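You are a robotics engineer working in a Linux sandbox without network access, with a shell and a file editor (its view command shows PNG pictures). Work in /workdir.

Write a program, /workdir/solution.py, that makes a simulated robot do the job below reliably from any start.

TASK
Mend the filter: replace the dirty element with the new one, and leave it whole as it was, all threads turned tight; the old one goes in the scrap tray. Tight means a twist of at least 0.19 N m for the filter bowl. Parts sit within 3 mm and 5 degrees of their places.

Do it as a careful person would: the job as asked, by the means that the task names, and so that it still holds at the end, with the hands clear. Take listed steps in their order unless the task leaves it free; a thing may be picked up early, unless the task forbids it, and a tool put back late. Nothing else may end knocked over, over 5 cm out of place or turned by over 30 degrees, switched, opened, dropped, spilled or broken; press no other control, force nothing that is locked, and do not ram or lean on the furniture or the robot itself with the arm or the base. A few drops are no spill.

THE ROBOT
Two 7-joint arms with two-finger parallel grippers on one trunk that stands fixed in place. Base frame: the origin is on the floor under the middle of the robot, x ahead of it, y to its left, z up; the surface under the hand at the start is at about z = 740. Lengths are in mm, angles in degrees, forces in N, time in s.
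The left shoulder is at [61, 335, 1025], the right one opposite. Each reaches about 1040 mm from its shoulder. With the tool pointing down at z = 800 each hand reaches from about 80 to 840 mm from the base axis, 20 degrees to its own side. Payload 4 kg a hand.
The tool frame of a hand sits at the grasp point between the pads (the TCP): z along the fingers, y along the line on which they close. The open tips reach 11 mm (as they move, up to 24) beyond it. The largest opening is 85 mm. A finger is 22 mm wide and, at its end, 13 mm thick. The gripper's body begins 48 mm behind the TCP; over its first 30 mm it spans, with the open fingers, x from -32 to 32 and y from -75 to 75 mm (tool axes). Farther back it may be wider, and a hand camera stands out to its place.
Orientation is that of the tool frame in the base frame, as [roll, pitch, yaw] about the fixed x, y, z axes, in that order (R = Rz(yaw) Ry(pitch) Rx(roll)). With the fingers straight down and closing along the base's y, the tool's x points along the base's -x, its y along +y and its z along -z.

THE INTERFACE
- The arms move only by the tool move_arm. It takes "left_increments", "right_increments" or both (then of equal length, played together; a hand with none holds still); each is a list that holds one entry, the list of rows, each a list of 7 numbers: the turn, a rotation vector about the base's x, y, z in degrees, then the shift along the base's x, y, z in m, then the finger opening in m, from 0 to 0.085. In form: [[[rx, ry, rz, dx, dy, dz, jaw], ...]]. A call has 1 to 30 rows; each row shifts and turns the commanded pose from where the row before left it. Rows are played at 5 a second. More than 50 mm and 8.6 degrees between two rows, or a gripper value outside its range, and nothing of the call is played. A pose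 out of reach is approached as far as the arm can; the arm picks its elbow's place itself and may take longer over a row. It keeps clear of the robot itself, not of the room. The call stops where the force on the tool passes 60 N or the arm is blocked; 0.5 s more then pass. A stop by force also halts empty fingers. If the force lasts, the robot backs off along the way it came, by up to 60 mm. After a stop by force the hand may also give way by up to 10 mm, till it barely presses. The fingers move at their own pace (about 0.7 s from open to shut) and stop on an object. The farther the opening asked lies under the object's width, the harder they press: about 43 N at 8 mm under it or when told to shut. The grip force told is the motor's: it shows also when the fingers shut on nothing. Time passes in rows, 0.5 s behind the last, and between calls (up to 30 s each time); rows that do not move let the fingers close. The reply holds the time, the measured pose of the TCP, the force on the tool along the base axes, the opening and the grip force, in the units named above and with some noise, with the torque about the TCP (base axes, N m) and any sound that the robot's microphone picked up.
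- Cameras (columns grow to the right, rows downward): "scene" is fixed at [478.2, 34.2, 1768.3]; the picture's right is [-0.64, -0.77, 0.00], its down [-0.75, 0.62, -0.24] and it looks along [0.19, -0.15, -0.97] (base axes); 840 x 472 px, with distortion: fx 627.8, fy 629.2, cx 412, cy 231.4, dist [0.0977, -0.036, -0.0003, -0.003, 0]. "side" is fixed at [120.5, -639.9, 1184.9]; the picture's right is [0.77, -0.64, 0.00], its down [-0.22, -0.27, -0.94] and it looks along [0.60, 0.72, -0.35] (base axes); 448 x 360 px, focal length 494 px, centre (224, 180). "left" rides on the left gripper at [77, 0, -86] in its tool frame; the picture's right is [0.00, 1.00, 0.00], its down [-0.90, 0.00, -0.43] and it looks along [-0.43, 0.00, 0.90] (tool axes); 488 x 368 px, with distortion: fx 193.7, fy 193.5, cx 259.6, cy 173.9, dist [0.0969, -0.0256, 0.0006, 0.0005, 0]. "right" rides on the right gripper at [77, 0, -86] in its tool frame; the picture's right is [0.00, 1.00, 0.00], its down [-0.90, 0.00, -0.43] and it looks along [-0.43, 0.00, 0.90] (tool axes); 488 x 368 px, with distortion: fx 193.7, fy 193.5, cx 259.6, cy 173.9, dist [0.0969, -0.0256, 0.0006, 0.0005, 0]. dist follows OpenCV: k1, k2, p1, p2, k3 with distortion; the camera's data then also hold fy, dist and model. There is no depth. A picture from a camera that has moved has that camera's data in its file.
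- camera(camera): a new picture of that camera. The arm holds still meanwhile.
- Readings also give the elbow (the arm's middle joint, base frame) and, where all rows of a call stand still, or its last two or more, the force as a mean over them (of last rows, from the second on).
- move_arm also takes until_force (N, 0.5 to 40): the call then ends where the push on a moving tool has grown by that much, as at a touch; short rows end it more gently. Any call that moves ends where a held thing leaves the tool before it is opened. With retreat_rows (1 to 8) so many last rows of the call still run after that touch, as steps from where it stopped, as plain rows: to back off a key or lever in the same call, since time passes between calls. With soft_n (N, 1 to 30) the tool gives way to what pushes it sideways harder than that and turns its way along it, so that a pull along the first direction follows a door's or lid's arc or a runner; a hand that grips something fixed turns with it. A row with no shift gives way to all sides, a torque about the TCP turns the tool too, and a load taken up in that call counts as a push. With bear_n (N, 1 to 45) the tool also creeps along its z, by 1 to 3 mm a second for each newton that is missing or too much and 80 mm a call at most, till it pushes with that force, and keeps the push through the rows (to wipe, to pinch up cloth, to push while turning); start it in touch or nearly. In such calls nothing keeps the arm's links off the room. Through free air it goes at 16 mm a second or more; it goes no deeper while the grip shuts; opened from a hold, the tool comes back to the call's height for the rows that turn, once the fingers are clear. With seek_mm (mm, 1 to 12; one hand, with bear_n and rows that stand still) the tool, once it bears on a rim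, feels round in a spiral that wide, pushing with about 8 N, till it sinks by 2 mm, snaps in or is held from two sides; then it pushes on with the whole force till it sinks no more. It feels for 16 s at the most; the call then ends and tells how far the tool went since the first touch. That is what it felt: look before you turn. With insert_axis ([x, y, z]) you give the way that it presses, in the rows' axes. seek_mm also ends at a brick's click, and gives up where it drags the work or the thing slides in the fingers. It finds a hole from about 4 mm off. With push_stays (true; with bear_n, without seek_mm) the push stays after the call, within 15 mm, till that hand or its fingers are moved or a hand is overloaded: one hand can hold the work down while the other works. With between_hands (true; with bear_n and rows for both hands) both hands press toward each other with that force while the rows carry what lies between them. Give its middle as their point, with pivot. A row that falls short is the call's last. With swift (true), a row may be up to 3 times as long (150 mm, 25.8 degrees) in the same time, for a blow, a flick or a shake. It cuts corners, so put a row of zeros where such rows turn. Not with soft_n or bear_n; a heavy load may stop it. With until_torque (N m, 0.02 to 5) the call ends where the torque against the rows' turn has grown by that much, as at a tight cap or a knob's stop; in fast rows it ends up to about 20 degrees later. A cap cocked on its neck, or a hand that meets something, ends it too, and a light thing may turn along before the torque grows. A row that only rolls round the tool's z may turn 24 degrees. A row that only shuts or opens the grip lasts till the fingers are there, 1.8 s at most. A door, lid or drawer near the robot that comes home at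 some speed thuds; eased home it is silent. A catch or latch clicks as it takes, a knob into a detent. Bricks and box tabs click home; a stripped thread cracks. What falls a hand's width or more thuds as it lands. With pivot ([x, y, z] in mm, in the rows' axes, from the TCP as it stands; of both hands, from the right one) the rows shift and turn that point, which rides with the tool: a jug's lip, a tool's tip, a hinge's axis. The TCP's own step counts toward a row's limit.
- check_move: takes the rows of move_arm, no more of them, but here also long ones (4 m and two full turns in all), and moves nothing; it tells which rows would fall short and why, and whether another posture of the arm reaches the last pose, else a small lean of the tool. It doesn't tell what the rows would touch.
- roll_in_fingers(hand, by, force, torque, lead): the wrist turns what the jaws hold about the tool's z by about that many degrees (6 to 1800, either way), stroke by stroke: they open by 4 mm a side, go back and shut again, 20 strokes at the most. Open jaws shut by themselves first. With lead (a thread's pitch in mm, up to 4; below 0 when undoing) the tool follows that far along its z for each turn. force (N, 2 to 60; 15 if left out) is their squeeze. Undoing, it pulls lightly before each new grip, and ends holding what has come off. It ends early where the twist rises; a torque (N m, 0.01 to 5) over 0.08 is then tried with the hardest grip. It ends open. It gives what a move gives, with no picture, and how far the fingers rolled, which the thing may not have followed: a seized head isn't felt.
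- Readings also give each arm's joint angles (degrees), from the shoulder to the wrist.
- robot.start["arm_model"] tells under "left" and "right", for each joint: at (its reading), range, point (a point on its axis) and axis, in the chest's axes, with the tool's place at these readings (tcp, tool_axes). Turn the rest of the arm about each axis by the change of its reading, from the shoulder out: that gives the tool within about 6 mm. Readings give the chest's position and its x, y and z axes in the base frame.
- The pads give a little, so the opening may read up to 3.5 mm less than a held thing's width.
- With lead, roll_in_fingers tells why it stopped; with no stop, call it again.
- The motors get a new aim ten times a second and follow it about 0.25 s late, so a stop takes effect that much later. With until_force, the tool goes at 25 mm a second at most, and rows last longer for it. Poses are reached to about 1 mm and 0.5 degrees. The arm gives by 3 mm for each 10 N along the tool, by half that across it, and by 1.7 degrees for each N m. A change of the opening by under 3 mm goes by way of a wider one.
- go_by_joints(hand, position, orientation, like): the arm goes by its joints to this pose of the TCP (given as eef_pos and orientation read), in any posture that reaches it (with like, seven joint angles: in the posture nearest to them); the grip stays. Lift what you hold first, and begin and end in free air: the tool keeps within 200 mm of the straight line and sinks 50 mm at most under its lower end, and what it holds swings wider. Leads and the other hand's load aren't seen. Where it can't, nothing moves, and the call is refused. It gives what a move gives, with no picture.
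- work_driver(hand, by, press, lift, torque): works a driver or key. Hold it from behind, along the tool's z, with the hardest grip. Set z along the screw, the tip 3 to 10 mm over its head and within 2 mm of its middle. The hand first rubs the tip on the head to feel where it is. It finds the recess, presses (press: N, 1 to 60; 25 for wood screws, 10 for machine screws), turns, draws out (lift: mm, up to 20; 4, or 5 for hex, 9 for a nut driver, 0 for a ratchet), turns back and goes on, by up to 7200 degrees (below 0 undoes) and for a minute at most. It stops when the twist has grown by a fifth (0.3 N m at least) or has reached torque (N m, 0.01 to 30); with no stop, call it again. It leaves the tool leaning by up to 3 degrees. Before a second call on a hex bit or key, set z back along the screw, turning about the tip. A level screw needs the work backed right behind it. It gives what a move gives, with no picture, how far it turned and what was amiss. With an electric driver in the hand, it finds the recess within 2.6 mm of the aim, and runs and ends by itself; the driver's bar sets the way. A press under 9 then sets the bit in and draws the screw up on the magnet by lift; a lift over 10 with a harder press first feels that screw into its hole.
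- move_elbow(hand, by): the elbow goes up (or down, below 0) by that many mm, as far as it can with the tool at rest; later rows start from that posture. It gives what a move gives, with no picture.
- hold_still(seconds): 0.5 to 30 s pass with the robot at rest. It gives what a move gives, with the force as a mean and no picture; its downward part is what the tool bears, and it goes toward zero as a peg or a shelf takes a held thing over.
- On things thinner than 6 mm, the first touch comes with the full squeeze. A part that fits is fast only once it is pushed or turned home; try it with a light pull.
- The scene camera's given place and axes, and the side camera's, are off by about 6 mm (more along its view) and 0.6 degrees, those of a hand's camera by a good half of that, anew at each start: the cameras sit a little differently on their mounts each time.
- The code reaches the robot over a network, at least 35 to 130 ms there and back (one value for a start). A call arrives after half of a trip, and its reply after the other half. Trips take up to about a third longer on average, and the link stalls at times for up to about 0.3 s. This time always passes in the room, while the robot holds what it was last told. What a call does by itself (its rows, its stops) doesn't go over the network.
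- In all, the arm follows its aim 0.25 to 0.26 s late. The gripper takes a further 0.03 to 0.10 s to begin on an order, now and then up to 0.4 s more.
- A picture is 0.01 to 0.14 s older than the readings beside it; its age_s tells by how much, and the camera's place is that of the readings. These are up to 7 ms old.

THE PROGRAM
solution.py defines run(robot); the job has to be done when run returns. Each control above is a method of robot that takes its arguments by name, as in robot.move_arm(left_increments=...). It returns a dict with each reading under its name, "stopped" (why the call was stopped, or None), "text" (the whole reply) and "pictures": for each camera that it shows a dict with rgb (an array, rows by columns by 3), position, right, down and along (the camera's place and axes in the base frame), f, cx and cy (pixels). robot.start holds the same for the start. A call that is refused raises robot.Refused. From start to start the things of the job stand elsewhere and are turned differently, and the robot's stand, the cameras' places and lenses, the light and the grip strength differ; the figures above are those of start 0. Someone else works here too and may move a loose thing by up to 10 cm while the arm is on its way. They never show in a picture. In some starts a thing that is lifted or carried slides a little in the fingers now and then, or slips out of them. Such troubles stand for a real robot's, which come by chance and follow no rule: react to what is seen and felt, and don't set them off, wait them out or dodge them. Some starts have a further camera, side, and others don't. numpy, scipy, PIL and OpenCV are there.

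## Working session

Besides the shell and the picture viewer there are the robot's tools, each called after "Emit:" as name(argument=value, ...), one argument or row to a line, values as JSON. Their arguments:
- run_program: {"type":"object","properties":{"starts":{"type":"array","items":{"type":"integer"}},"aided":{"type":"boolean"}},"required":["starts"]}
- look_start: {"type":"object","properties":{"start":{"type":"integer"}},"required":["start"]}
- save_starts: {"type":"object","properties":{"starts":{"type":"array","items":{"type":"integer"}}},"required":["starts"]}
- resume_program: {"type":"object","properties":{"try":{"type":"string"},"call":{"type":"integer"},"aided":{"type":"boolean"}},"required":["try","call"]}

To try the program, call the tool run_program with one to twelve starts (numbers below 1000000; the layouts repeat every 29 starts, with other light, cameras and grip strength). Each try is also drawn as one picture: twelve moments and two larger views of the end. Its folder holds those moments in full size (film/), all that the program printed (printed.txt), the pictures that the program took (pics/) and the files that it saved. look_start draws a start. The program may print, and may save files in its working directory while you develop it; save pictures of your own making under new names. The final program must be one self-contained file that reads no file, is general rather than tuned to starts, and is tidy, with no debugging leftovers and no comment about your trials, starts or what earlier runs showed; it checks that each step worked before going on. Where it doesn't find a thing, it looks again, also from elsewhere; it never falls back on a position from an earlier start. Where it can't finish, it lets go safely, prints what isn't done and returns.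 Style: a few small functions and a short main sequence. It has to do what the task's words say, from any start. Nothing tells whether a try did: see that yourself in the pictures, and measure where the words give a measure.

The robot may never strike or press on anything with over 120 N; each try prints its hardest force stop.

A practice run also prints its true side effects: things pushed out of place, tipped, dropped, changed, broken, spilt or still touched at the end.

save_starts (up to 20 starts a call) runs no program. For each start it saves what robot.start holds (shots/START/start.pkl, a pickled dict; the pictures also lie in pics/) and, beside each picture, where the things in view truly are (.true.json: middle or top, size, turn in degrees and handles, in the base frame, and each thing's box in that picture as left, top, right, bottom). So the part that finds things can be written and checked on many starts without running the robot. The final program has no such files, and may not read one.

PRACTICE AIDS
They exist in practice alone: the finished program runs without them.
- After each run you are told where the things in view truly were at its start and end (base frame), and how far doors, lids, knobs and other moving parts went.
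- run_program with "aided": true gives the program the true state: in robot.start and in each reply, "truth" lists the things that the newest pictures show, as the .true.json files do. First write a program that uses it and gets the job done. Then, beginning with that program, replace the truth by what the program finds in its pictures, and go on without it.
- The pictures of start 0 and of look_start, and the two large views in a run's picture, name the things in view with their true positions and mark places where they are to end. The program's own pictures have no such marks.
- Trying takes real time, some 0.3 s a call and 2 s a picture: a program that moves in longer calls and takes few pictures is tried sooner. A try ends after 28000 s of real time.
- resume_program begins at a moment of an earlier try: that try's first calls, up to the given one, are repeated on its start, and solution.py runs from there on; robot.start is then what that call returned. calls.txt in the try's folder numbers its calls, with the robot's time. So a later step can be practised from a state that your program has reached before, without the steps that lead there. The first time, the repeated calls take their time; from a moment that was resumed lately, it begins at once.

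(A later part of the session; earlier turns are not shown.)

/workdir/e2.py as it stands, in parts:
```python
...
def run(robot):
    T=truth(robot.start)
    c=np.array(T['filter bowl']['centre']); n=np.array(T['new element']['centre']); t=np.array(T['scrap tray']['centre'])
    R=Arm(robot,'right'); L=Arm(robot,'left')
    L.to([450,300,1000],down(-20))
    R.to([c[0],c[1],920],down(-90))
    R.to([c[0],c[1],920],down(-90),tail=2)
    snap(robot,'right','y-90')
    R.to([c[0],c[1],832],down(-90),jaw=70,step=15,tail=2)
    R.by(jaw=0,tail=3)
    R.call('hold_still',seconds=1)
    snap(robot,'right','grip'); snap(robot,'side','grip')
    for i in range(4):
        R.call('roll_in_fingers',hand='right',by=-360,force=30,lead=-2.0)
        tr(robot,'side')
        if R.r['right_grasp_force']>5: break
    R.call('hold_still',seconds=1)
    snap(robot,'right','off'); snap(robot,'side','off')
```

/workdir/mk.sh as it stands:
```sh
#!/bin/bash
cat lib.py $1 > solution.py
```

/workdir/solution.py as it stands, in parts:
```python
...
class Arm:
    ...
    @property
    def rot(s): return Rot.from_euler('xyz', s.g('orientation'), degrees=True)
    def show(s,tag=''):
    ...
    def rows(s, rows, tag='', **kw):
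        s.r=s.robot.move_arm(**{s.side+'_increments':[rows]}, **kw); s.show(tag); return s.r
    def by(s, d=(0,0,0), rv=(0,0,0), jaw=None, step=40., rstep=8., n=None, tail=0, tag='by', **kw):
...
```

Emit:
resume_program(
  try="004_start4",
  call=18,
  aided=true,
)

```text
start 4: the program ran to its end; ended at 212 s after 48 calls; force stops 0; side effects: none; picture: runs/005_start4/film.png
truly, at the start (base frame, mm): new element middle [637.0, -134.0, 771.0], turned -27.0 degrees; filter bowl middle [585.0, -40.0, 824.0], turned -90.0 degrees; dirty element middle [585.0, -40.0, 811.0], turned -90.0 degrees; scrap tray top [595.0, 200.0, 744.0], turned -90.0 degrees; scrap tray middle [595.0, 200.0, 757.0], turned -90.0 degrees; leaflet middle [897.0, -49.0, 873.0], turned -84.0 degrees
truly, at the end (base frame, mm): new element middle [637.0, -134.0, 771.0], turned -27.0 degrees; filter bowl middle [585.0, -40.0, 830.0], turned -25.0 degrees; dirty element middle [585.0, -40.0, 811.0], turned -54.0 degrees; scrap tray top [595.0, 200.0, 744.0], turned -90.0 degrees; scrap tray middle [595.0, 200.0, 757.0], turned -90.0 degrees; blue vee block middle [465.0, -660.0, 755.0], turned -84.0 degrees; blue vee block middle [540.0, -660.0, 755.0], turned -94.0 degrees
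y         t=189.1 p=[559.1, -16.5, 819.9] o=[176.9, 10.6, 148.8] F=[-2.9, 5.7, -0.6] M=[0.03, -0.03, 0.03] w=33.9 g=7.6 j7=140.5 stop=None
by         t=190.3 p=[558.6, -16.7, 821.3] o=[177.0, 10.3, 148.8] F=[-2.5, 4.8, -1.9] M=[0.01, 0.08, 0.01] w=33.9 g=8.1 j7=140.8 stop=None
by         t=191.6 p=[558.5, -16.9, 824.5] o=[177.0, 10.5, 148.8] F=[-2.6, 3.4, -1.2] M=[0.03, 0.02, 0.02] w=33.6 g=8.2 j7=140.8 stop=None
by         t=192.6 p=[557.9, -17.4, 825.7] o=[177.1, 10.5, 148.7] F=[0.0, -0.1, 1.0] M=[0.0, 0.01, -0.02] w=33.6 g=8.4 j7=141.0 stop=stopped in row 3 (left hand): the held thing left the tool; the commanded pose is now the measured one
by         t=193.8 p=[557.9, -17.3, 828.8] o=[177.1, 10.5, 148.7] F=[-0.9, 0.3, 0.4] M=[0.02, 0.03, 0.02] w=33.6 g=8.8 j7=141.2 stop=None
by         t=195.4 p=[557.6, -17.8, 858.8] o=[177.1, 10.5, 148.7] F=[0.6, -0.4, 0.2] M=[-0.02, -0.02, 0.02] w=33.6 g=8.4 j7=143.1 stop=None
   TRUTH {'new element': ([637.0, -134.0, 771.0], -27.0, 0), 'filter bowl': ([585.0, -40.0, 830.0], -110.0, 0), 'dirty element': ([585.0, -40.0, 811.0], -90.0, 0)}
by         t=197.7 p=[595.7, 200.2, 878.4] o=[-179.8, 14.9, 160.1] F=[0.5, -0.9, -0.8] M=[0.01, -0.02, -0.01] w=33.6 g=8.4 j7=151.7 stop=None
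by         t=199.1 p=[594.8, 199.2, 809.4] o=[180.0, 14.9, 160.1] F=[0.1, -0.3, -0.3] M=[0.02, -0.07, 0.0] w=33.6 g=8.7 j7=145.0 stop=None
by         t=201.7 p=[595.8, 200.7, 779.7] o=[-179.9, 14.9, 160.1] F=[0.9, 0.7, -0.5] M=[0.02, 0.0, 0.0] w=33.6 g=8.2 j7=142.3 stop=None
by         t=203.3 p=[595.8, 200.8, 779.9] o=[-179.9, 14.9, 160.1] F=[0.5, 0.2, 0.3] M=[0.01, 0.03, -0.01] w=55.5 g=0.0 j7=142.3 stop=None
by         t=204.7 p=[596.1, 200.1, 880.7] o=[180.0, 14.9, 160.1] F=[-0.5, -0.8, -0.3] M=[-0.01, -0.03, 0.02] w=55.5 g=0.1 j7=151.5 stop=None
   TRUTH {'new element': ([637.0, -134.0, 771.0], -27.0, 0), 'filter bowl': ([585.0, -40.0, 830.0], -110.0, 0), 'dirty element': ([585.0, -40.0, 811.0], -90.0, 0)}
by         t=207.0 p=[585.8, -38.7, 856.6] o=[-179.8, 15.0, 150.0] F=[1.2, 1.6, 0.0] M=[-0.04, -0.01, -0.03] w=86.0 g=0.0 j7=143.0 stop=None
by         t=208.4 p=[584.9, -38.2, 856.9] o=[-179.8, 15.1, 150.1] F=[0.4, 0.4, 0.4] M=[-0.01, -0.03, -0.01] w=85.1 g=0.0 j7=142.8 stop=None
by         t=211.9 p=[475.7, 221.0, 970.5] o=[179.7, 3.6, 149.1] F=[0.4, -0.5, 0.3] M=[0.02, 0.04, 0.01] w=85.1 g=0.0 j7=168.2 stop=stopped in row 10 (left hand): the arm was blocked (upper arm on something outside); the commanded pose is now the measured one
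```

```bash
cd /workdir; head -24 runs/005_start4/printed.txt | cut -c1-260
```

```text
by         t=147.8 p=[585.2, -40.1, 917.3] o=[179.6, -0.2, 90.8] F=[-0.6, 0.2, -0.4] M=[-0.02, -0.03, -0.02] w=65.6 g=0.1 j7=53.3 stop=None
by         t=149.3 p=[585.1, -40.3, 917.0] o=[179.7, -0.1, 90.8] F=[0.8, 0.1, 0.1] M=[0.01, -0.03, 0.0] w=65.6 g=0.0 j7=53.3 stop=None
by         t=151.5 p=[484.3, -238.8, 916.4] o=[179.6, -0.2, 90.8] F=[1.1, 0.1, 1.1] M=[0.01, 0.0, 0.0] w=65.6 g=0.1 j7=68.2 stop=None
by         t=152.9 p=[484.6, -238.9, 916.4] o=[179.7, -0.1, 90.8] F=[1.0, -0.7, -0.2] M=[0.01, 0.0, 0.0] w=65.6 g=0.2 j7=68.1 stop=None
by         t=155.1 p=[485.9, -239.6, 810.5] o=[179.7, -0.1, 90.8] F=[-0.5, 0.3, 0.6] M=[0.02, 0.0, -0.01] w=65.6 g=0.0 j7=63.8 stop=None
by         t=156.5 p=[486.2, -240.1, 810.8] o=[179.7, -0.1, 90.8] F=[0.1, -0.3, -0.3] M=[0.0, 0.0, 0.0] w=65.6 g=0.0 j7=63.8 stop=None
by         t=159.2 p=[485.2, -240.6, 781.2] o=[179.7, -0.1, 90.8] F=[0.3, -0.8, 0.0] M=[0.01, 0.02, -0.01] w=65.6 g=0.1 j7=62.5 stop=None
by         t=160.6 p=[485.3, -240.6, 781.4] o=[179.7, -0.1, 90.8] F=[0.4, 0.8, -0.3] M=[0.0, 0.0, -0.02] w=65.6 g=0.1 j7=62.5 stop=None
by         t=162.0 p=[485.3, -240.6, 781.4] o=[179.7, -0.1, 90.8] F=[0.2, 0.4, -0.2] M=[0.02, 0.01, 0.02] w=85.1 g=0.0 j7=62.5 stop=None
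by         t=163.4 p=[485.3, -240.1, 879.8] o=[179.6, -0.1, 90.8] F=[1.5, -0.2, 0.2] M=[0.01, 0.03, 0.02] w=85.1 g=0.1 j7=66.5 stop=None
by         t=164.8 p=[485.4, -240.0, 878.8] o=[179.7, -0.1, 90.8] F=[0.3, 0.2, -1.1] M=[-0.01, -0.04, 0.02] w=85.1 g=0.1 j7=66.5 stop=None
   TRUTH {'new element': ([637.0, -134.0, 771.0], -27.0, 0), 'filter bowl': ([585.0, -40.0, 830.0], -88.0, 0), 'dirty element': ([585.0, -40.0, 811.0], -90.0, 0)}
by         t=166.3 p=[485.4, -339.3, 930.8] o=[179.6, -0.3, 90.8] F=[0.1, 0.5, 0.2] M=[0.02, -0.05, -0.01] w=85.1 g=0.1 j7=82.5 stop=None
by         t=167.3 p=[458.4, 283.8, 995.2] o=[179.9, 0.8, 159.7] F=[0.0, -0.3, 0.0] M=[0.0, 0.01, 0.0] w=85.3 g=0.0 j7=170.7 stop=stopped in row 2 (left hand): the arm was blocked; the commanded pose is now the measured one
by         t=168.7 p=[458.4, 283.8, 995.2] o=[179.9, 0.9, 159.8] F=[0.5, -0.7, -0.9] M=[-0.02, -0.01, -0.01] w=85.3 g=0.1 j7=170.7 stop=None
by         t=170.1 p=[458.4, 283.8, 995.2] o=[179.9, 0.9, 159.8] F=[0.4, 0.0, 0.6] M=[-0.04, -0.03, 0.02] w=85.3 g=0.0 j7=170.7 stop=None
by         t=176.4 p=[559.9, -20.1, 815.7] o=[178.2, 11.9, 149.1] F=[-36.5, 18.9, -2.2] M=[-0.55, -0.7, -0.32] w=63.3 g=3.8 j7=139.3 stop=None
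by         t=177.8 p=[559.9, -20.2, 815.5] o=[178.2, 11.9, 149.1] F=[-37.6, 19.4, -1.1] M=[-0.56, -0.74, -0.29] w=63.3 g=2.7 j7=139.3 stop=None
by         t=184.2 p=[561.2, -18.1, 817.1] o=[177.7, 11.7, 149.0] F=[-35.7, 19.6, -0.2] M=[-0.32, -0.63, -0.28] w=43.8 g=4.8 j7=139.6 stop=None
by         t=185.6 p=[561.2, -18.1, 817.3] o=[177.5, 11.5, 149.0] F=[-35.1, 19.2, -4.6] M=[-0.23, -0.64, -0.29] w=43.7 g=4.2 j7=139.7 stop=None
by         t=186.8 p=[561.1, -18.1, 817.5] o=[177.4, 11.4, 148.9] F=[-35.2, 18.2, -7.5] M=[-0.11, -0.62, -0.22] w=43.7 g=3.1 j7=139.8 stop=None
by         t=187.9 p=[559.2, -16.3, 819.9] o=[176.9, 11.0, 148.8] F=[-6.4, 7.4, 5.8] M=[0.06, -0.04, 0.04] w=33.9 g=7.9 j7=140.1 stop=stopped in row 3 (left hand): the held thing left the tool; the commanded pose is now the measured one
by         t=189.1 p=[559.1, -16.5, 819.9] o=[176.9, 10.6, 148.8] F=[-2.9, 5.7, -0.6] M=[0.03, -0.03, 0.03] w=33.9 g=7.6 j7=140.5 stop=None
by         t=190.3 p=[558.6, -16.7, 821.3] o=[177.0, 10.3, 148.8] F=[-2.5, 4.8, -1.9] M=[0.01, 0.08, 0.01] w=33.9 g=8.1 j7=140.8 stop=None
```

View /workdir/runs/005_start4/film.png

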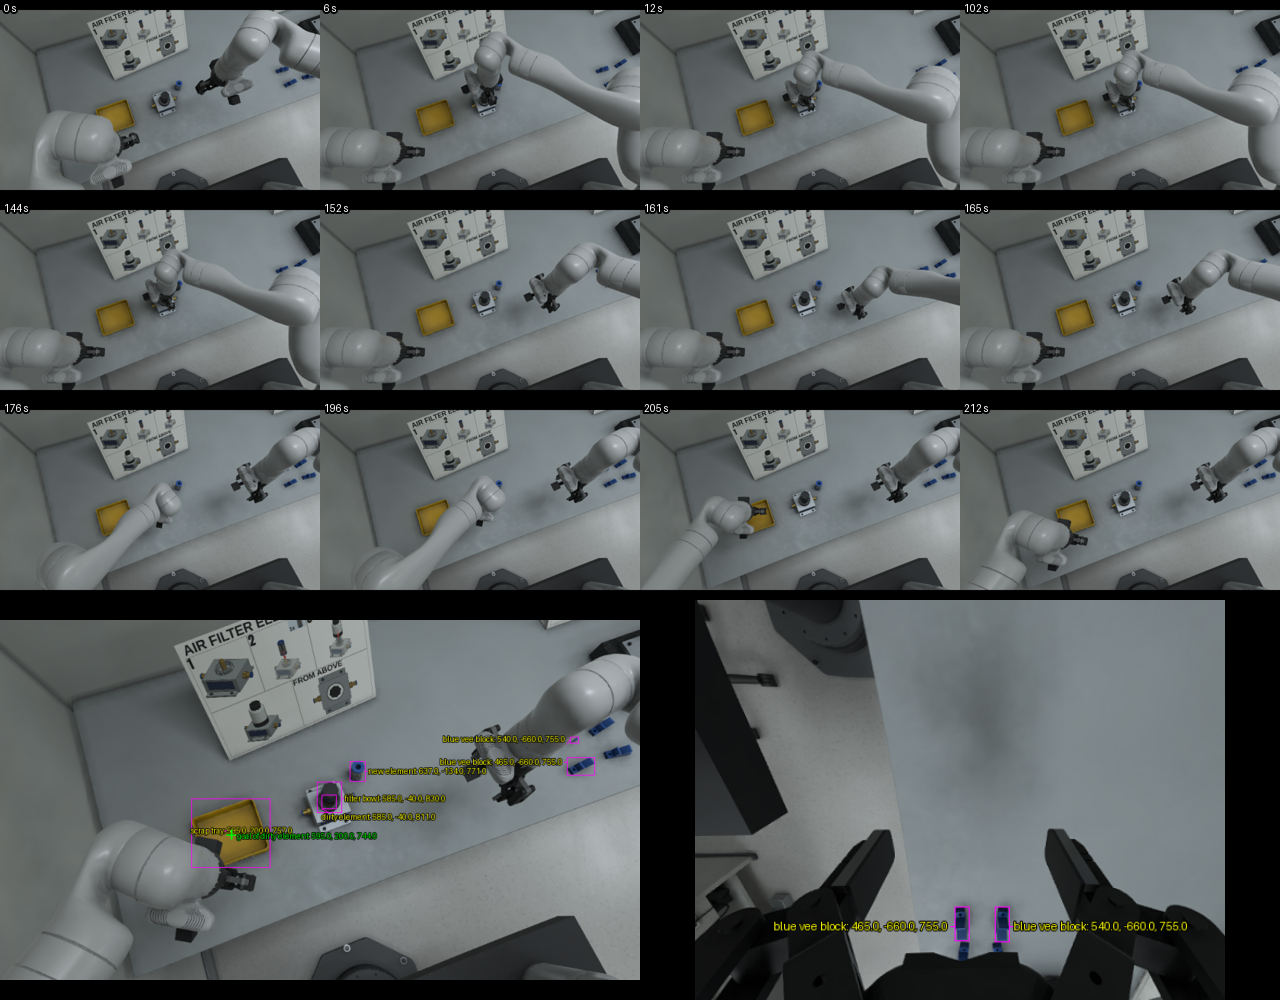

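```bash
cd /workdir; cat > lib.py <<'E'
import numpy as np, cv2, pickle
from scipy.spatial.transform import Rotation as Rot
def down(yaw=0.0, lean=0.0):
    return Rot.from_euler('z', yaw, degrees=True)*Rot.from_euler('y', -lean, degrees=True)*Rot.from_euler('xyz',[180,0,180],degrees=True)
class Arm:
    def __init__(s, robot, side):
        s.robot=robot; s.side=side; s.r=robot.start; s.jaw=85; s.sync()
    def sync(s): s.p=s.pos; s.R=s.rot
    def g(s,k): return np.array(s.r[s.side+'_'+k],float)
    @property
    def pos(s): return s.g('eef_pos')
    @property
    def rot(s): return Rot.from_euler('xyz', s.g('orientation'), degrees=True)
    def show(s,tag=''):
        r=s.r; h=s.side
        e=np.round(s.pos-s.p,1).tolist(); er=np.round((s.rot*s.R.inv()).as_rotvec(degrees=True),1).tolist()
        print(f"{h[0]} {tag:5.5s} t={r['clock']} p={r[h+'_eef_pos']} e={e} er={er} F={r.get(h+'_mean force',r[h+'_contact_force'])} M={r[h+'_moment']} w={r[h+'_grip_width']} g={r[h+'_grasp_force']} j7={r[h+'_joint angles'][6]:.0f} el={r[h+'_elbow'][1]:.0f} {r['stopped'] or ''}".replace(', ',','))
        x=[l for l in s.r['text'].split('\n') if not l.startswith(('left_','right_','chest','clock','left joints','right joints','stopped'))]
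        if x: print('     ',x)
    def rows(s, rows, tag='', **kw):
        s.r=s.robot.move_arm(**{s.side+'_increments':[rows]}, **kw)
        for r in rows:
            s.p=s.p+np.array(r[3:6])*1000; s.R=Rot.from_rotvec(r[:3],degrees=True)*s.R
        s.show(tag)
        if s.r['stopped'] or 'bear_n' in kw or 'soft_n' in kw: s.sync()
        return s.r
    def by(s, d=(0,0,0), rv=(0,0,0), jaw=None, step=40., rstep=8., n=None, tail=0, tag='by', **kw):
        if jaw is not None: s.jaw=jaw
        d=np.array(d,float); rv=np.array(rv,float)
        n=n or max(1,int(np.ceil(max(np.linalg.norm(d)/step, np.linalg.norm(rv)/rstep))))
        rows=[[*(rv/n),*(d/n/1000),s.jaw/1000]]*n+[[0]*6+[s.jaw/1000]]*tail
        rows=[[float(x) for x in r] for r in rows]
        for i in range(0,len(rows),30):
            if s.rows(rows[i:i+30],tag,**kw)['stopped']: break
        return s.r
    def to(s,p,R=None,**kw):
        rv=(R*s.R.inv()).as_rotvec(degrees=True) if R is not None else (0,0,0)
        return s.by(np.array(p)-s.p, rv, **kw)
    def call(s,name,**kw):
        s.r=getattr(s.robot,name)(**kw); s.show(name)
        if name!='hold_still': s.sync()
        return s.r
def truth(r):
    return {t['name']:t for t in r['truth'] if 'centre' in t}
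N=[0]
def snap(robot,cam,tag):
    r=robot.camera(camera=cam); N[0]+=1
    pickle.dump(r,open(f'snap_{N[0]:02d}_{cam}_{tag}.pkl','wb'))
    return r
def tr(robot,cam='scene',r=None):
    r=r or robot.camera(camera=cam); T=truth(r)
    print('   TRUTH',{k[:5]:(v['centre'],v['yaw'],v['tilt']) for k,v in T.items() if k[0] in 'nfds'}); return T
E
cat > e4.py <<'E'
def run(robot):
    T=truth(robot.start)
    c=np.array(T['filter bowl']['centre']); n=np.array(T['new element']['centre']); t=np.array(T['scrap tray']['centre'])
    R=Arm(robot,'right'); L=Arm(robot,'left')
    L.to([330,250,1100],down(-60))
    R.to([c[0],c[1],920],down(0),tail=2)
    R.to([c[0],c[1],830],down(0),jaw=70,step=15,tail=2)
    R.by(jaw=0,tail=3)
    for i in range(4):
        R.call('roll_in_fingers',hand='right',by=-1440,force=30,lead=-2.0)
        if R.r['right_grasp_force']>5: break
    R.by(tail=3)
    R.by([0,0,70],step=10,tail=2)
    snap(robot,'right','bowl_up');tr(robot,r=snap(robot,'side','bowl_up'))
    R.by([-100,-200,0],step=30)
    R.by([0,0,-100],step=15,tail=2)
    R.by([0,0,-40],step=3,until_force=4)
    R.by(tail=3)
    R.by(jaw=85,tail=2)
    R.by([0,0,100],step=25,tail=2)
    tr(robot,r=snap(robot,'right','bowl_table'))
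    R.to([c[0],c[1],890],down(20,20),tail=2)
    snap(robot,'right','dirty')
    R.to([c[0],c[1],828],down(20,20),jaw=55,step=15,tail=2)
    snap(robot,'right','dirty_around')
    R.by(jaw=0,tail=3)
    snap(robot,'right','dirty_grip')
    for i in range(4):
        R.by([0,0,3],tail=2)
    R.by([0,0,40],step=10,tail=2)
    snap(robot,'right','dirty_up')
    tr(robot,r=snap(robot,'side','dirty_up'))
    R.to([t[0],t[1],880],down(35,20))
    R.by([0,0,-70],step=20)
    R.by([0,0,-30],step=3,until_force=4)
    R.by(jaw=55,tail=2)
    R.by([0,0,100],step=25)
    tr(robot,r=snap(robot,'right','tray'))
    R.to([c[0],c[1],850],down(20,20),jaw=85,tail=2)
    snap(robot,'right','spigot')
    snap(robot,'side','spigot')
    R.to([c[0],c[1],850],down(0,0),tail=2)
    snap(robot,'right','spigot')
    R.to([n[0],n[1],850],down(0,0),tail=2)
    snap(robot,'right','new')
    R.to([n[0],n[1],788],down(0,0),jaw=55,step=15,tail=2)
    R.by(jaw=0,tail=3)
    R.by([0,0,90],step=15,tail=2)
    tr(robot,r=snap(robot,'right','new_up'))
    R.to([c[0],c[1],878],down(0,0),tail=2)
    tr(robot,r=snap(robot,'right','new_over'))
    R.by([0,0,-60],step=3,until_force=5)
    R.by(tail=3)
    tr(robot,r=snap(robot,'right','new_on'))
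E
./mk.sh e4.py
```

```text
(no output)
```

Emit:
run_program(
  starts=[4],
  aided=true,
)

```text
start 4: the program ran to its end; ended at 281 s after 54 calls; force stops 0; side effects: af new is still touched; picture: runs/006_start4/film.png
truly, at the start (base frame, mm): new element middle [637.0, -134.0, 771.0], turned -27.0 degrees; filter bowl middle [585.0, -40.0, 824.0], turned -90.0 degrees; dirty element middle [585.0, -40.0, 811.0], turned -90.0 degrees; scrap tray top [595.0, 200.0, 744.0], turned -90.0 degrees; scrap tray middle [595.0, 200.0, 757.0], turned -90.0 degrees; leaflet middle [897.0, -49.0, 873.0], turned -84.0 degrees
truly, at the end (base frame, mm): new element middle [596.0, -40.0, 868.0], turned -53.0 degrees; filter bowl middle [737.0, 85.0, 767.0], turned -63.0 degrees; dirty element middle [584.0, -40.0, 811.0], turned -77.0 degrees; scrap tray top [595.0, 200.0, 744.0], turned -90.0 degrees; scrap tray middle [595.0, 200.0, 757.0], turned -90.0 degrees; leaflet middle [897.0, -49.0, 873.0], turned -84.0 degrees
t=268.4 p=[584.4,-39.9,849.6] e=[-0.6,0.1,-0.4] er=[0.1,-0.2,0.2] F=[-0.12,-0.18,0.29] M=[0.01,0.02,-0.02] w=85.2 g=0.2 j7=122 el=-302 
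      ['the left upper arm leant on something, up to 9 N', 'stops so far: 2']
r by    t=270.2 p=[635.5,-132.7,849.6] e=[-1.5,1.3,-0.4] er=[-0.0,-0.1,-0.1] F=[0.53,-0.43,0.24] M=[-0.04,-0.01,0.0] w=85.2 g=0.0 j7=133 el=-362 
      ['the left upper arm leant on something, up to 14 N', 'stops so far: 2']
r by    t=272.3 p=[636.5,-133.2,788.0] e=[-0.5,0.8,-0.0] er=[-0.0,-0.1,-0.1] F=[-0.14,-0.04,-0.24] M=[-0.01,0.02,0.01] w=54.9 g=0.1 j7=131 el=-360 
      ['the left upper arm leant on something, up to 10 N', 'stops so far: 2']
r by    t=274.1 p=[636.6,-133.7,788.2] e=[-0.4,0.3,0.2] er=[0.1,-0.2,-0.1] F=[-0.03,-0.18,0.16] M=[0.01,-0.02,0.01] w=30.9 g=27.3 j7=131 el=-360 
      ['the left upper arm leant on something, up to 7 N', 'stops so far: 2']
r by    t=276.4 p=[637.4,-131.8,876.9] e=[0.4,2.2,-1.1] er=[0.1,-0.1,-0.1] F=[0.31,-0.11,0.08] M=[-0.02,0.02,0.01] w=30.9 g=26.5 j7=134 el=-357 
      ['the left upper arm leant on something, up to 9 N', 'stops so far: 2']
   TRUTH {'new e': ([637.0, -132.0, 860.0], -27.0, 0), 'filte': ([737.0, 85.0, 767.0], -63.0, 91), 'dirty': ([585.0, -40.0, 811.0], -105.0, 0), 'scrap': ([595.0, 200.0, 757.0], -90.0, 0)}
r by    t=278.1 p=[591.6,-39.4,884.6] e=[6.6,0.6,6.6] er=[-0.0,-1.5,-0.5] F=[7.84,-8.16,6.25] M=[-0.11,-0.37,-0.05] w=30.0 g=26.5 j7=122 el=-302 
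      ['the left upper arm leant on something, up to 13 N', 'stops so far: 2']
   TRUTH {'new e': ([596.0, -40.0, 868.0], -52.0, 42), 'filte': ([737.0, 85.0, 767.0], -63.0, 91), 'dirty': ([584.0, -40.0, 812.0], -79.0, 3), 'scrap': ([595.0, 200.0, 757.0], -90.0, 0)}
r by    t=279.4 p=[591.8,-38.9,884.5] e=[6.8,1.1,66.5] er=[0.2,-1.7,-0.4] F=[0.6,-0.2,0.8] M=[0.0,-0.06,0.0] w=30.0 g=26.6 j7=122 el=-303 stopped in row 3 (right hand): the force on the tool changed by as much as was asked; the commanded pose now lies on the row's line,as far along as the tool got
      ['the left upper arm leant on something, up to 12 N', 'stops so far: 2']
r by    t=280.9 p=[592.0,-39.4,884.2] e=[0.2,-0.5,-0.3] er=[0.0,0.0,0.0] F=[0.88,-0.06,0.75] M=[0.0,-0.06,-0.01] w=30.0 g=27.0 j7=122 el=-303 
      ['the left upper arm leant on something, up to 12 N', 'stops so far: 2']
   TRUTH {'new e': ([596.0, -40.0, 868.0], -53.0, 42), 'filte': ([737.0, 85.0, 767.0], -63.0, 91), 'dirty': ([584.0, -40.0, 811.0], -77.0, 2), 'scrap': ([595.0, 200.0, 757.0], -90.0, 0)}
```

```bash
cd /workdir; head -70 runs/006_start4/printed.txt | grep -v "leant on" | cut -c1-280 | head -44;  grep -n "leant" runs/006_start4/printed.txt | head -3
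```

```text
l by    t=2.5 p=[363.7,228.8,1095.1] e=[33.7,-21.2,-4.9] er=[0.4,-0.5,22.8] F=[0.0,-1.1,0.2] M=[0.03,0.03,-0.01] w=85.3 g=0.1 j7=176 el=438 stopped in row 7 (left hand): the arm was blocked (upper arm on something outside); the commanded pose is now the measured one
r by    t=4.6 p=[584.6,-39.3,919.2] e=[-0.4,0.7,-0.8] er=[-0.0,0.0,-0.0] F=[0.3,0.43,-0.26] M=[0.02,-0.02,0.01] w=85.2 g=0.1 j7=133 el=-272 
      ['stops so far: 1']
r by    t=6.8 p=[584.8,-40.5,830.0] e=[-0.2,-0.5,0.0] er=[-0.0,0.0,-0.0] F=[0.47,0.1,0.05] M=[0.03,0.03,0.0] w=70.4 g=0.1 j7=130 el=-268 
      ['stops so far: 1']
r by    t=8.6 p=[584.8,-40.1,830.5] e=[-0.2,-0.1,0.5] er=[0.1,-0.0,-0.0] F=[-0.03,0.0,0.05] M=[0.03,0.01,0.03] w=52.7 g=26.6 j7=130 el=-265 
      ['stops so far: 1']
r roll_ t=70.2 p=[585.1,-40.2,834.7] e=[0.1,-0.2,4.7] er=[-0.2,0.2,30.5] F=[-0.19,-0.06,0.01] M=[-0.03,-0.03,0.01] w=65.6 g=0.0 j7=158 el=-279 
      ['stops so far: 1', 'fingers rolled: -570.0', 'strokes: 5']
r roll_ t=142.6 p=[585.0,-39.7,838.8] e=[-0.1,0.5,4.1] er=[-1.0,-0.9,-156.3] F=[-0.09,-0.17,-0.02] M=[-0.01,0.0,-0.04] w=65.2 g=0.0 j7=20 el=-198 it turns too hard,or the strokes slip,at about 1.06 N m
      ['stops so far: 1', 'fingers rolled: -565.0', 'strokes: 6']
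r roll_ t=209.3 p=[584.9,-40.8,845.2] e=[-0.1,-1.1,6.4] er=[0.4,0.0,20.4] F=[-0.01,0.04,0.05] M=[0.01,-0.02,0.0] w=65.2 g=0.2 j7=38 el=-211 
r roll_ t=226.6 p=[553.8,-60.1,849.4] e=[-31.1,-19.3,4.2] er=[0.9,1.9,139.5] F=[-4.81,-3.08,-0.64] M=[0.0,-0.04,-0.03] w=0.6 g=0.0 j7=159 el=-298 the grip shut on nothing
r by    t=228.0 p=[553.4,-60.1,848.9] e=[-0.4,0.0,-0.5] er=[0.0,0.0,-0.0] F=[0.14,-0.09,-0.14] M=[-0.02,-0.02,0.0] w=0.6 g=0.1 j7=159 el=-298 
      ['stops so far: 1']
r by    t=230.4 p=[552.5,-60.9,919.3] e=[-1.3,-0.8,-0.1] er=[0.0,0.0,-0.0] F=[-0.7,-0.13,-0.03] M=[-0.02,-0.03,0.02] w=0.6 g=0.1 j7=162 el=-301 
      ['stops so far: 1']
   TRUTH {'new e': ([637.0, -134.0, 771.0], -27.0, 0), 'filte': ([585.0, -40.0, 830.0], 59.0, 0), 'dirty': ([585.0, -40.0, 811.0], -90.0, 0), 'scrap': ([595.0, 200.0, 757.0], -90.0, 0)}
r by    t=232.9 p=[453.6,-258.9,918.8] e=[-0.2,1.2,-0.6] er=[0.1,-0.2,-0.0] F=[0.1,-0.7,-0.3] M=[0.04,-0.04,0.01] w=0.6 g=0.1 j7=165 el=-472 
r by    t=235.3 p=[453.4,-259.6,818.5] e=[-0.4,0.5,-0.9] er=[0.0,0.0,-0.0] F=[0.0,-0.05,-0.69] M=[0.01,0.01,-0.01] w=0.6 g=0.0 j7=156 el=-467 
r by    t=238.8 p=[453.8,-260.0,778.0] e=[0.0,0.1,-1.4] er=[0.0,0.1,-0.0] F=[0.0,0.3,-0.6] M=[-0.01,-0.01,-0.02] w=0.6 g=0.1 j7=152 el=-460 
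      ['stops so far: 1']
r by    t=240.2 p=[454.1,-260.2,778.4] e=[0.3,-0.1,-1.0] er=[0.0,0.0,-0.0] F=[-0.05,-0.13,0.04] M=[0.02,0.04,0.02] w=0.6 g=0.1 j7=152 el=-459 
      ['stops so far: 1']
r by    t=242.0 p=[454.0,-260.5,778.3] e=[0.2,-0.4,-1.1] er=[0.0,0.0,-0.0] F=[-0.05,0.02,-0.04] M=[0.01,0.01,-0.01] w=84.6 g=0.1 j7=152 el=-462 
      ['stops so far: 1']
r by    t=243.8 p=[453.3,-259.7,878.9] e=[-0.5,0.4,-0.5] er=[0.0,0.0,-0.0] F=[-0.44,-0.26,0.6] M=[-0.01,0.03,0.03] w=84.6 g=0.0 j7=162 el=-470 
   TRUTH {'new e': ([637.0, -134.0, 771.0], -27.0, 0), 'filte': ([585.0, -40.0, 830.0], 59.0, 0), 'dirty': ([585.0, -40.0, 811.0], -90.0, 0), 'scrap': ([595.0, 200.0, 757.0], -90.0, 0)}
r by    t=246.4 p=[586.5,-41.0,889.9] e=[1.5,-1.0,-0.1] er=[-0.2,0.0,-0.2] F=[0.43,0.25,0.15] M=[-0.01,0.01,-0.01] w=84.6 g=0.1 j7=129 el=-321 
r by    t=248.5 p=[584.0,-40.9,827.8] e=[-1.0,-0.9,-0.2] er=[-0.2,0.0,-0.2] F=[-0.19,0.35,0.72] M=[-0.02,-0.01,0.01] w=54.6 g=0.0 j7=122 el=-308 
r by    t=250.3 p=[583.8,-40.6,828.1] e=[-1.2,-0.6,0.1] er=[-0.1,0.1,-0.1] F=[-1.92,0.45,2.17] M=[-0.02,0.02,-0.01] w=51.6 g=26.3 j7=122 el=-308 
r by    t=251.6 p=[583.8,-40.6,828.1] e=[-1.2,-0.6,-2.9] er=[-0.1,0.1,-0.1] F=[-1.65,1.8,-2.66] M=[0.04,-0.12,-0.02] w=51.6 g=26.7 j7=122 el=-308 
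r by    t=252.8 p=[584.6,-41.0,832.7] e=[-0.4,-1.0,-1.3] er=[-0.1,0.1,-0.0] F=[-0.25,0.11,-0.86] M=[0.0,0.04,-0.02] w=51.6 g=26.7 j7=123 el=-308 
r by    t=254.0 p=[584.1,-40.7,835.7] e=[-0.9,-0.7,-1.3] er=[-0.1,0.1,-0.1] F=[-0.04,-0.32,-0.73] M=[-0.02,0.02,0.01] w=51.6 g=27.0 j7=123 el=-306 
      ['stops so far: 1']
r by    t=255.2 p=[584.0,-40.9,838.4] e=[-1.0,-0.9,-1.6] er=[-0.1,0.1,-0.1] F=[0.14,-0.23,-0.48] M=[0.0,0.01,0.0] w=51.6 g=26.7 j7=123 el=-310 
r by    t=257.0 p=[583.3,-40.2,878.9] e=[-1.7,-0.2,-1.1] er=[-0.1,0.1,-0.1] F=[-0.17,0.06,-0.49] M=[0.0,-0.01,0.01] w=51.6 g=26.6 j7=128 el=-320 
   TRUTH {'new e': ([637.0, -134.0, 771.0], -27.0, 0), 'filte': ([585.0, -40.0, 880.0], 59.0, 0), 'dirty': ([585.0, -40.0, 811.0], -90.0, 0), 'scrap': ([595.0, 200.0, 757.0], -90.0, 0)}
r by    t=258.8 p=[590.9,-7.2,879.4] e=[-4.1,-207.2,-0.6] er=[-13.6,-0.0,-11.0] F=[1.4,5.7,6.6] M=[-0.13,-0.32,0.15] w=50.5 g=17.8 j7=134 el=-249 stopped in row 5 (right hand): the arm was blocked; the commanded pose is now the measured one
r by    t=260.9 p=[607.2,-26.2,821.8] e=[16.3,-19.0,12.4] er=[0.3,-0.1,-1.5] F=[15.8,-13.5,25.2] M=[-0.14,0.37,0.43] w=52.5 g=25.9 j7=131 el=-250 
r by    t=262.0 p=[607.9,-26.2,821.5] e=[17.0,-19.0,42.1] er=[0.2,-0.1,-1.6] F=[-0.2,0.1,0.7] M=[-0.02,0.07,0.02] w=52.5 g=25.9 j7=131 el=-250 stopped in row 2 (right hand): the force on the tool changed by as much as was asked; the commanded pose now lies on the row's line,as fa
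r by    t=263.2 p=[607.7,-25.3,821.4] e=[-0.2,0.9,-0.1] er=[0.1,0.0,0.0] F=[0.06,0.06,-0.04] M=[-0.01,-0.03,-0.02] w=55.8 g=0.0 j7=131 el=-249 
r by    t=264.8 p=[606.5,-25.0,922.7] e=[-1.4,1.2,1.2] er=[0.1,0.0,0.0] F=[-0.1,0.0,-0.1] M=[-0.04,0.01,-0.02] w=55.8 g=0.1 j7=139 el=-262 
   TRUTH {'new e': ([637.0, -134.0, 771.0], -27.0, 0), 'filte': ([732.0, 98.0, 767.0], -66.0, 91), 'dirty': ([585.0, -40.0, 811.0], -81.0, 0), 'scrap': ([595.0, 200.0, 757.0], -90.0, 0)}
2:      ['the left upper arm leant on something, up to 27 N', 'stops so far: 1']
14:      ['the left upper arm leant on something, up to 5 N', 'stops so far: 1', 'fingers rolled: -442.0', 'strokes: 7']
16:      ['the left upper arm leant on something, up to 5 N', 'stops so far: 1', 'fingers rolled: -141.0', 'strokes: 3']
```

View /workdir/runs/006_start4/film.png

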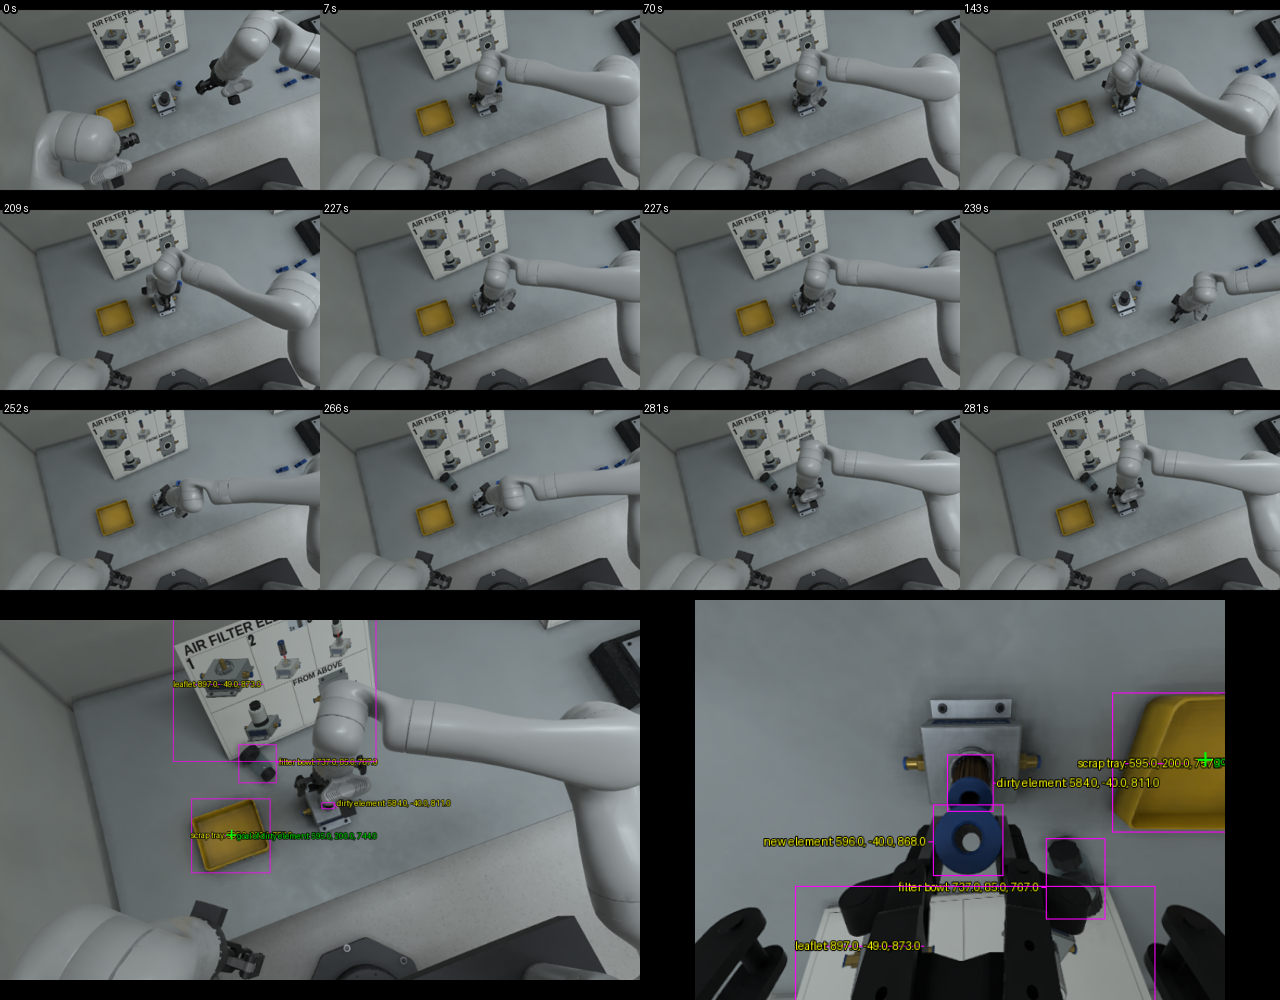

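```bash
cd /workdir; cat > summ2.py <<'E'
import json,pickle,glob,sys,numpy as np
from scipy.spatial.transform import Rotation as Rot
for s in list(range(29)):
    d=pickle.load(open(f'shots/{s}/start.pkl','rb'))
    th={}
    for f in glob.glob(f'shots/{s}/pics/*.true.json'):
        for t in json.load(open(f))['things']:
            if 'centre' in t: th[t['name']]=t
    i=lambda v: np.round(v).astype(int).tolist()
    p=d['pictures']['right']; R=Rot.from_euler('xyz',d['right_orientation'],degrees=True)
    ct=R.inv().apply(p['position']-np.array(d['right_eef_pos']))
    print(s,i(th['filter bowl']['centre'][:2]),'L',i(d['left_eef_pos']),'el',i(d['left_elbow']),i(d['left_joint angles'][6]),'R',i(d['right_eef_pos']),'el',i(d['right_elbow']),i(d['right_joint angles'][6]),'cam',i(ct),i(100*R.inv().apply(p['along'])),p['rgb'].shape[:2],p['f'],p.get('model'),d['pictures']['left']['f'],'sc',d['pictures']['scene']['rgb'].shape[:2],d['pictures']['scene']['f'],d['pictures']['scene'].get('model'))
E
python3 summ2.py | tr -d ' ' | sed 's/L\[/ L[/;s/R\[/ R[/;s/cam/ cam/;s/sc(/ sc(/'
```

```text
0[685,-40] L[440,134,1113]el[187,321,1426]145 R[473,-268,1012]el[244,-478,1375]139 cam[77,0,-87][-43,0,90](368,488)193.7radial193.7 sc(472,840)627.8radial
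1[635,-40] L[436,148,1077]el[191,337,1428]143 R[509,-191,1036]el[263,-384,1388]143 cam[77,1,-86][-43,0,90](368,488)193.7radial193.7 sc(472,840)609.4radial
2[585,-40] L[489,237,1068]el[211,378,1417]154 R[500,-212,1058]el[246,-393,1395]146 cam[76,0,-86][-43,0,90](368,488)193.7radial193.7 sc(472,840)624.4radial
3[535,60] L[494,412,1107]el[196,311,1423]-160 R[372,-52,1054]el[158,-272,1430]136 cam[77,1,-86][-43,0,90](368,488)193.7radial193.7 sc(472,840)627.8radial
4[585,-40] L[419,189,1083]el[148,346,1434]151 R[510,-189,1018]el[268,-379,1385]143 cam[77,0,-86][-43,0,90](368,488)193.7radial193.7 sc(472,840)533.5radial
5[585,-40] L[426,172,1085]el[157,334,1436]150 R[494,-227,1053]el[246,-419,1393]143 cam[77,0,-86][-43,0,90](368,488)193.7radial193.7 sc(472,840)627.8radial
6[585,10] L[433,155,1053]el[187,340,1428]144 R[501,-211,1016]el[266,-406,1386]142 cam[77,0,-86][-43,0,90](368,488)193.7radial193.7 sc(472,840)493.5radial
7[585,-40] L[498,219,1049]el[233,385,1406]149 R[491,-234,1032]el[252,-434,1384]142 cam[77,0,-86][-43,0,90](368,488)193.7radial193.7 sc(472,840)443.9radial
8[535,60] L[392,241,1105]el[231,507,1367]123 R[448,-104,1034]el[223,-313,1412]138 cam[76,0,-86][-43,0,90](368,488)193.7radial193.7 sc(472,840)627.8radial
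9[585,-40] L[444,121,1098]el[196,316,1419]143 R[422,-182,1093]el[162,-352,1433]148 cam[77,1,-86][-43,0,90](368,488)193.7radial193.7 sc(472,840)627.8radial
10[535,-40] L[426,172,1100]el[162,337,1435]149 R[456,-296,1055]el[219,-504,1376]140 cam[77,0,-86][-43,0,90](368,488)193.7radial193.7 sc(472,840)419.4radial
11[585,10] L[490,235,1044]el[216,376,1417]154 R[436,-145,1088]el[190,-339,1422]142 cam[77,0,-86][-43,0,90](368,488)193.7radial193.7 sc(472,840)420.5radial
12[685,-40] L[442,126,1077]el[193,315,1424]144 R[498,-217,1028]el[249,-397,1397]146 cam[76,0,-86][-43,0,90](368,488)193.7radial193.7 sc(472,840)627.8radial
13[635,-40] L[503,206,1043]el[244,379,1399]147 R[477,-261,1026]el[241,-463,1380]141 cam[77,0,-86][-43,0,90](368,488)193.7radial193.7 sc(472,840)627.8radial
14[685,10] L[464,283,1068]el[163,353,1432]168 R[447,-109,1090]el[196,-307,1421]143 cam[77,1,-86][-43,0,90](368,488)193.7radial193.7 sc(472,840)627.8radial
15[635,10] L[470,272,1055]el[177,360,1428]164 R[501,-210,1027]el[258,-406,1388]142 cam[77,1,-87][-43,0,90](368,488)193.7radial193.7 sc(472,840)611.7radial
16[685,10] L[480,254,1088]el[228,439,1396]145 R[319,-562,1068]el[89,-359,1443]-137 cam[77,0,-86][-43,0,90](368,488)193.7radial193.7 sc(472,840)627.8radial
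17[535,-40] L[464,282,1033]el[174,364,1429]166 R[445,-116,1075]el[207,-322,1418]141 cam[77,0,-86][-43,0,90](368,488)193.7radial193.7 sc(472,840)479.4radial
18[635,10] L[432,156,1082]el[195,357,1424]141 R[424,-178,1090]el[182,-379,1426]142 cam[77,0,-86][-43,0,90](368,488)193.7radial193.7 sc(472,840)622.1radial
19[535,-40] L[483,249,1035]el[214,399,1413]152 R[506,-198,1050]el[255,-383,1392]145 cam[76,0,-86][-43,0,90](368,488)193.7radial193.7 sc(472,840)552.8radial
20[635,-40] L[423,180,1099]el[157,349,1432]149 R[501,-210,1016]el[274,-420,1377]138 cam[77,-1,-86][-43,0,90](368,488)193.7radial193.7 sc(472,840)597.7radial
21[535,-40] L[517,167,1007]el[276,357,1386]143 R[500,-304,1031]el[233,-468,1382]149 cam[76,0,-86][-43,0,90](368,488)193.7radial193.7 sc(472,840)627.8radial
22[685,-40] L[526,139,1019]el[288,337,1377]142 R[301,-581,1062]el[86,-365,1440]-134 cam[77,0,-86][-43,0,90](368,488)193.7radial193.7 sc(472,840)627.8radial
23[585,-40] L[439,138,1101]el[190,329,1424]144 R[495,-225,1053]el[230,-394,1405]149 cam[76,0,-87][-43,0,90](368,488)193.7radial193.7 sc(472,840)528.4radial
24[485,10] L[494,227,1048]el[208,344,1418]159 R[502,-208,1033]el[268,-418,1382]139 cam[77,0,-87][-43,0,90](368,488)193.7radial193.7 sc(472,840)627.8radial
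25[585,60] L[494,386,1079]el[204,267,1414]-156 R[453,-78,1042]el[220,-277,1412]141 cam[77,0,-86][-43,0,90](368,488)193.7radial193.7 sc(472,840)627.8radial
26[585,-40] L[499,216,1032]el[236,373,1405]151 R[432,-157,1086]el[176,-333,1431]147 cam[76,0,-87][-43,0,90](368,488)193.7radial193.7 sc(472,840)627.8radial
27[585,-40] L[428,168,1105]el[164,338,1434]148 R[489,-238,1064]el[221,-397,1406]150 cam[77,0,-86][-43,0,90](368,488)193.7radial193.7 sc(472,840)528.2radial
28[585,-40] L[445,115,1102]el[203,317,1419]141 R[430,-163,1110]el[172,-338,1430]148 cam[76,-1,-87][-43,0,90](368,488)193.7radial193.7 sc(472,840)455.0radial
```

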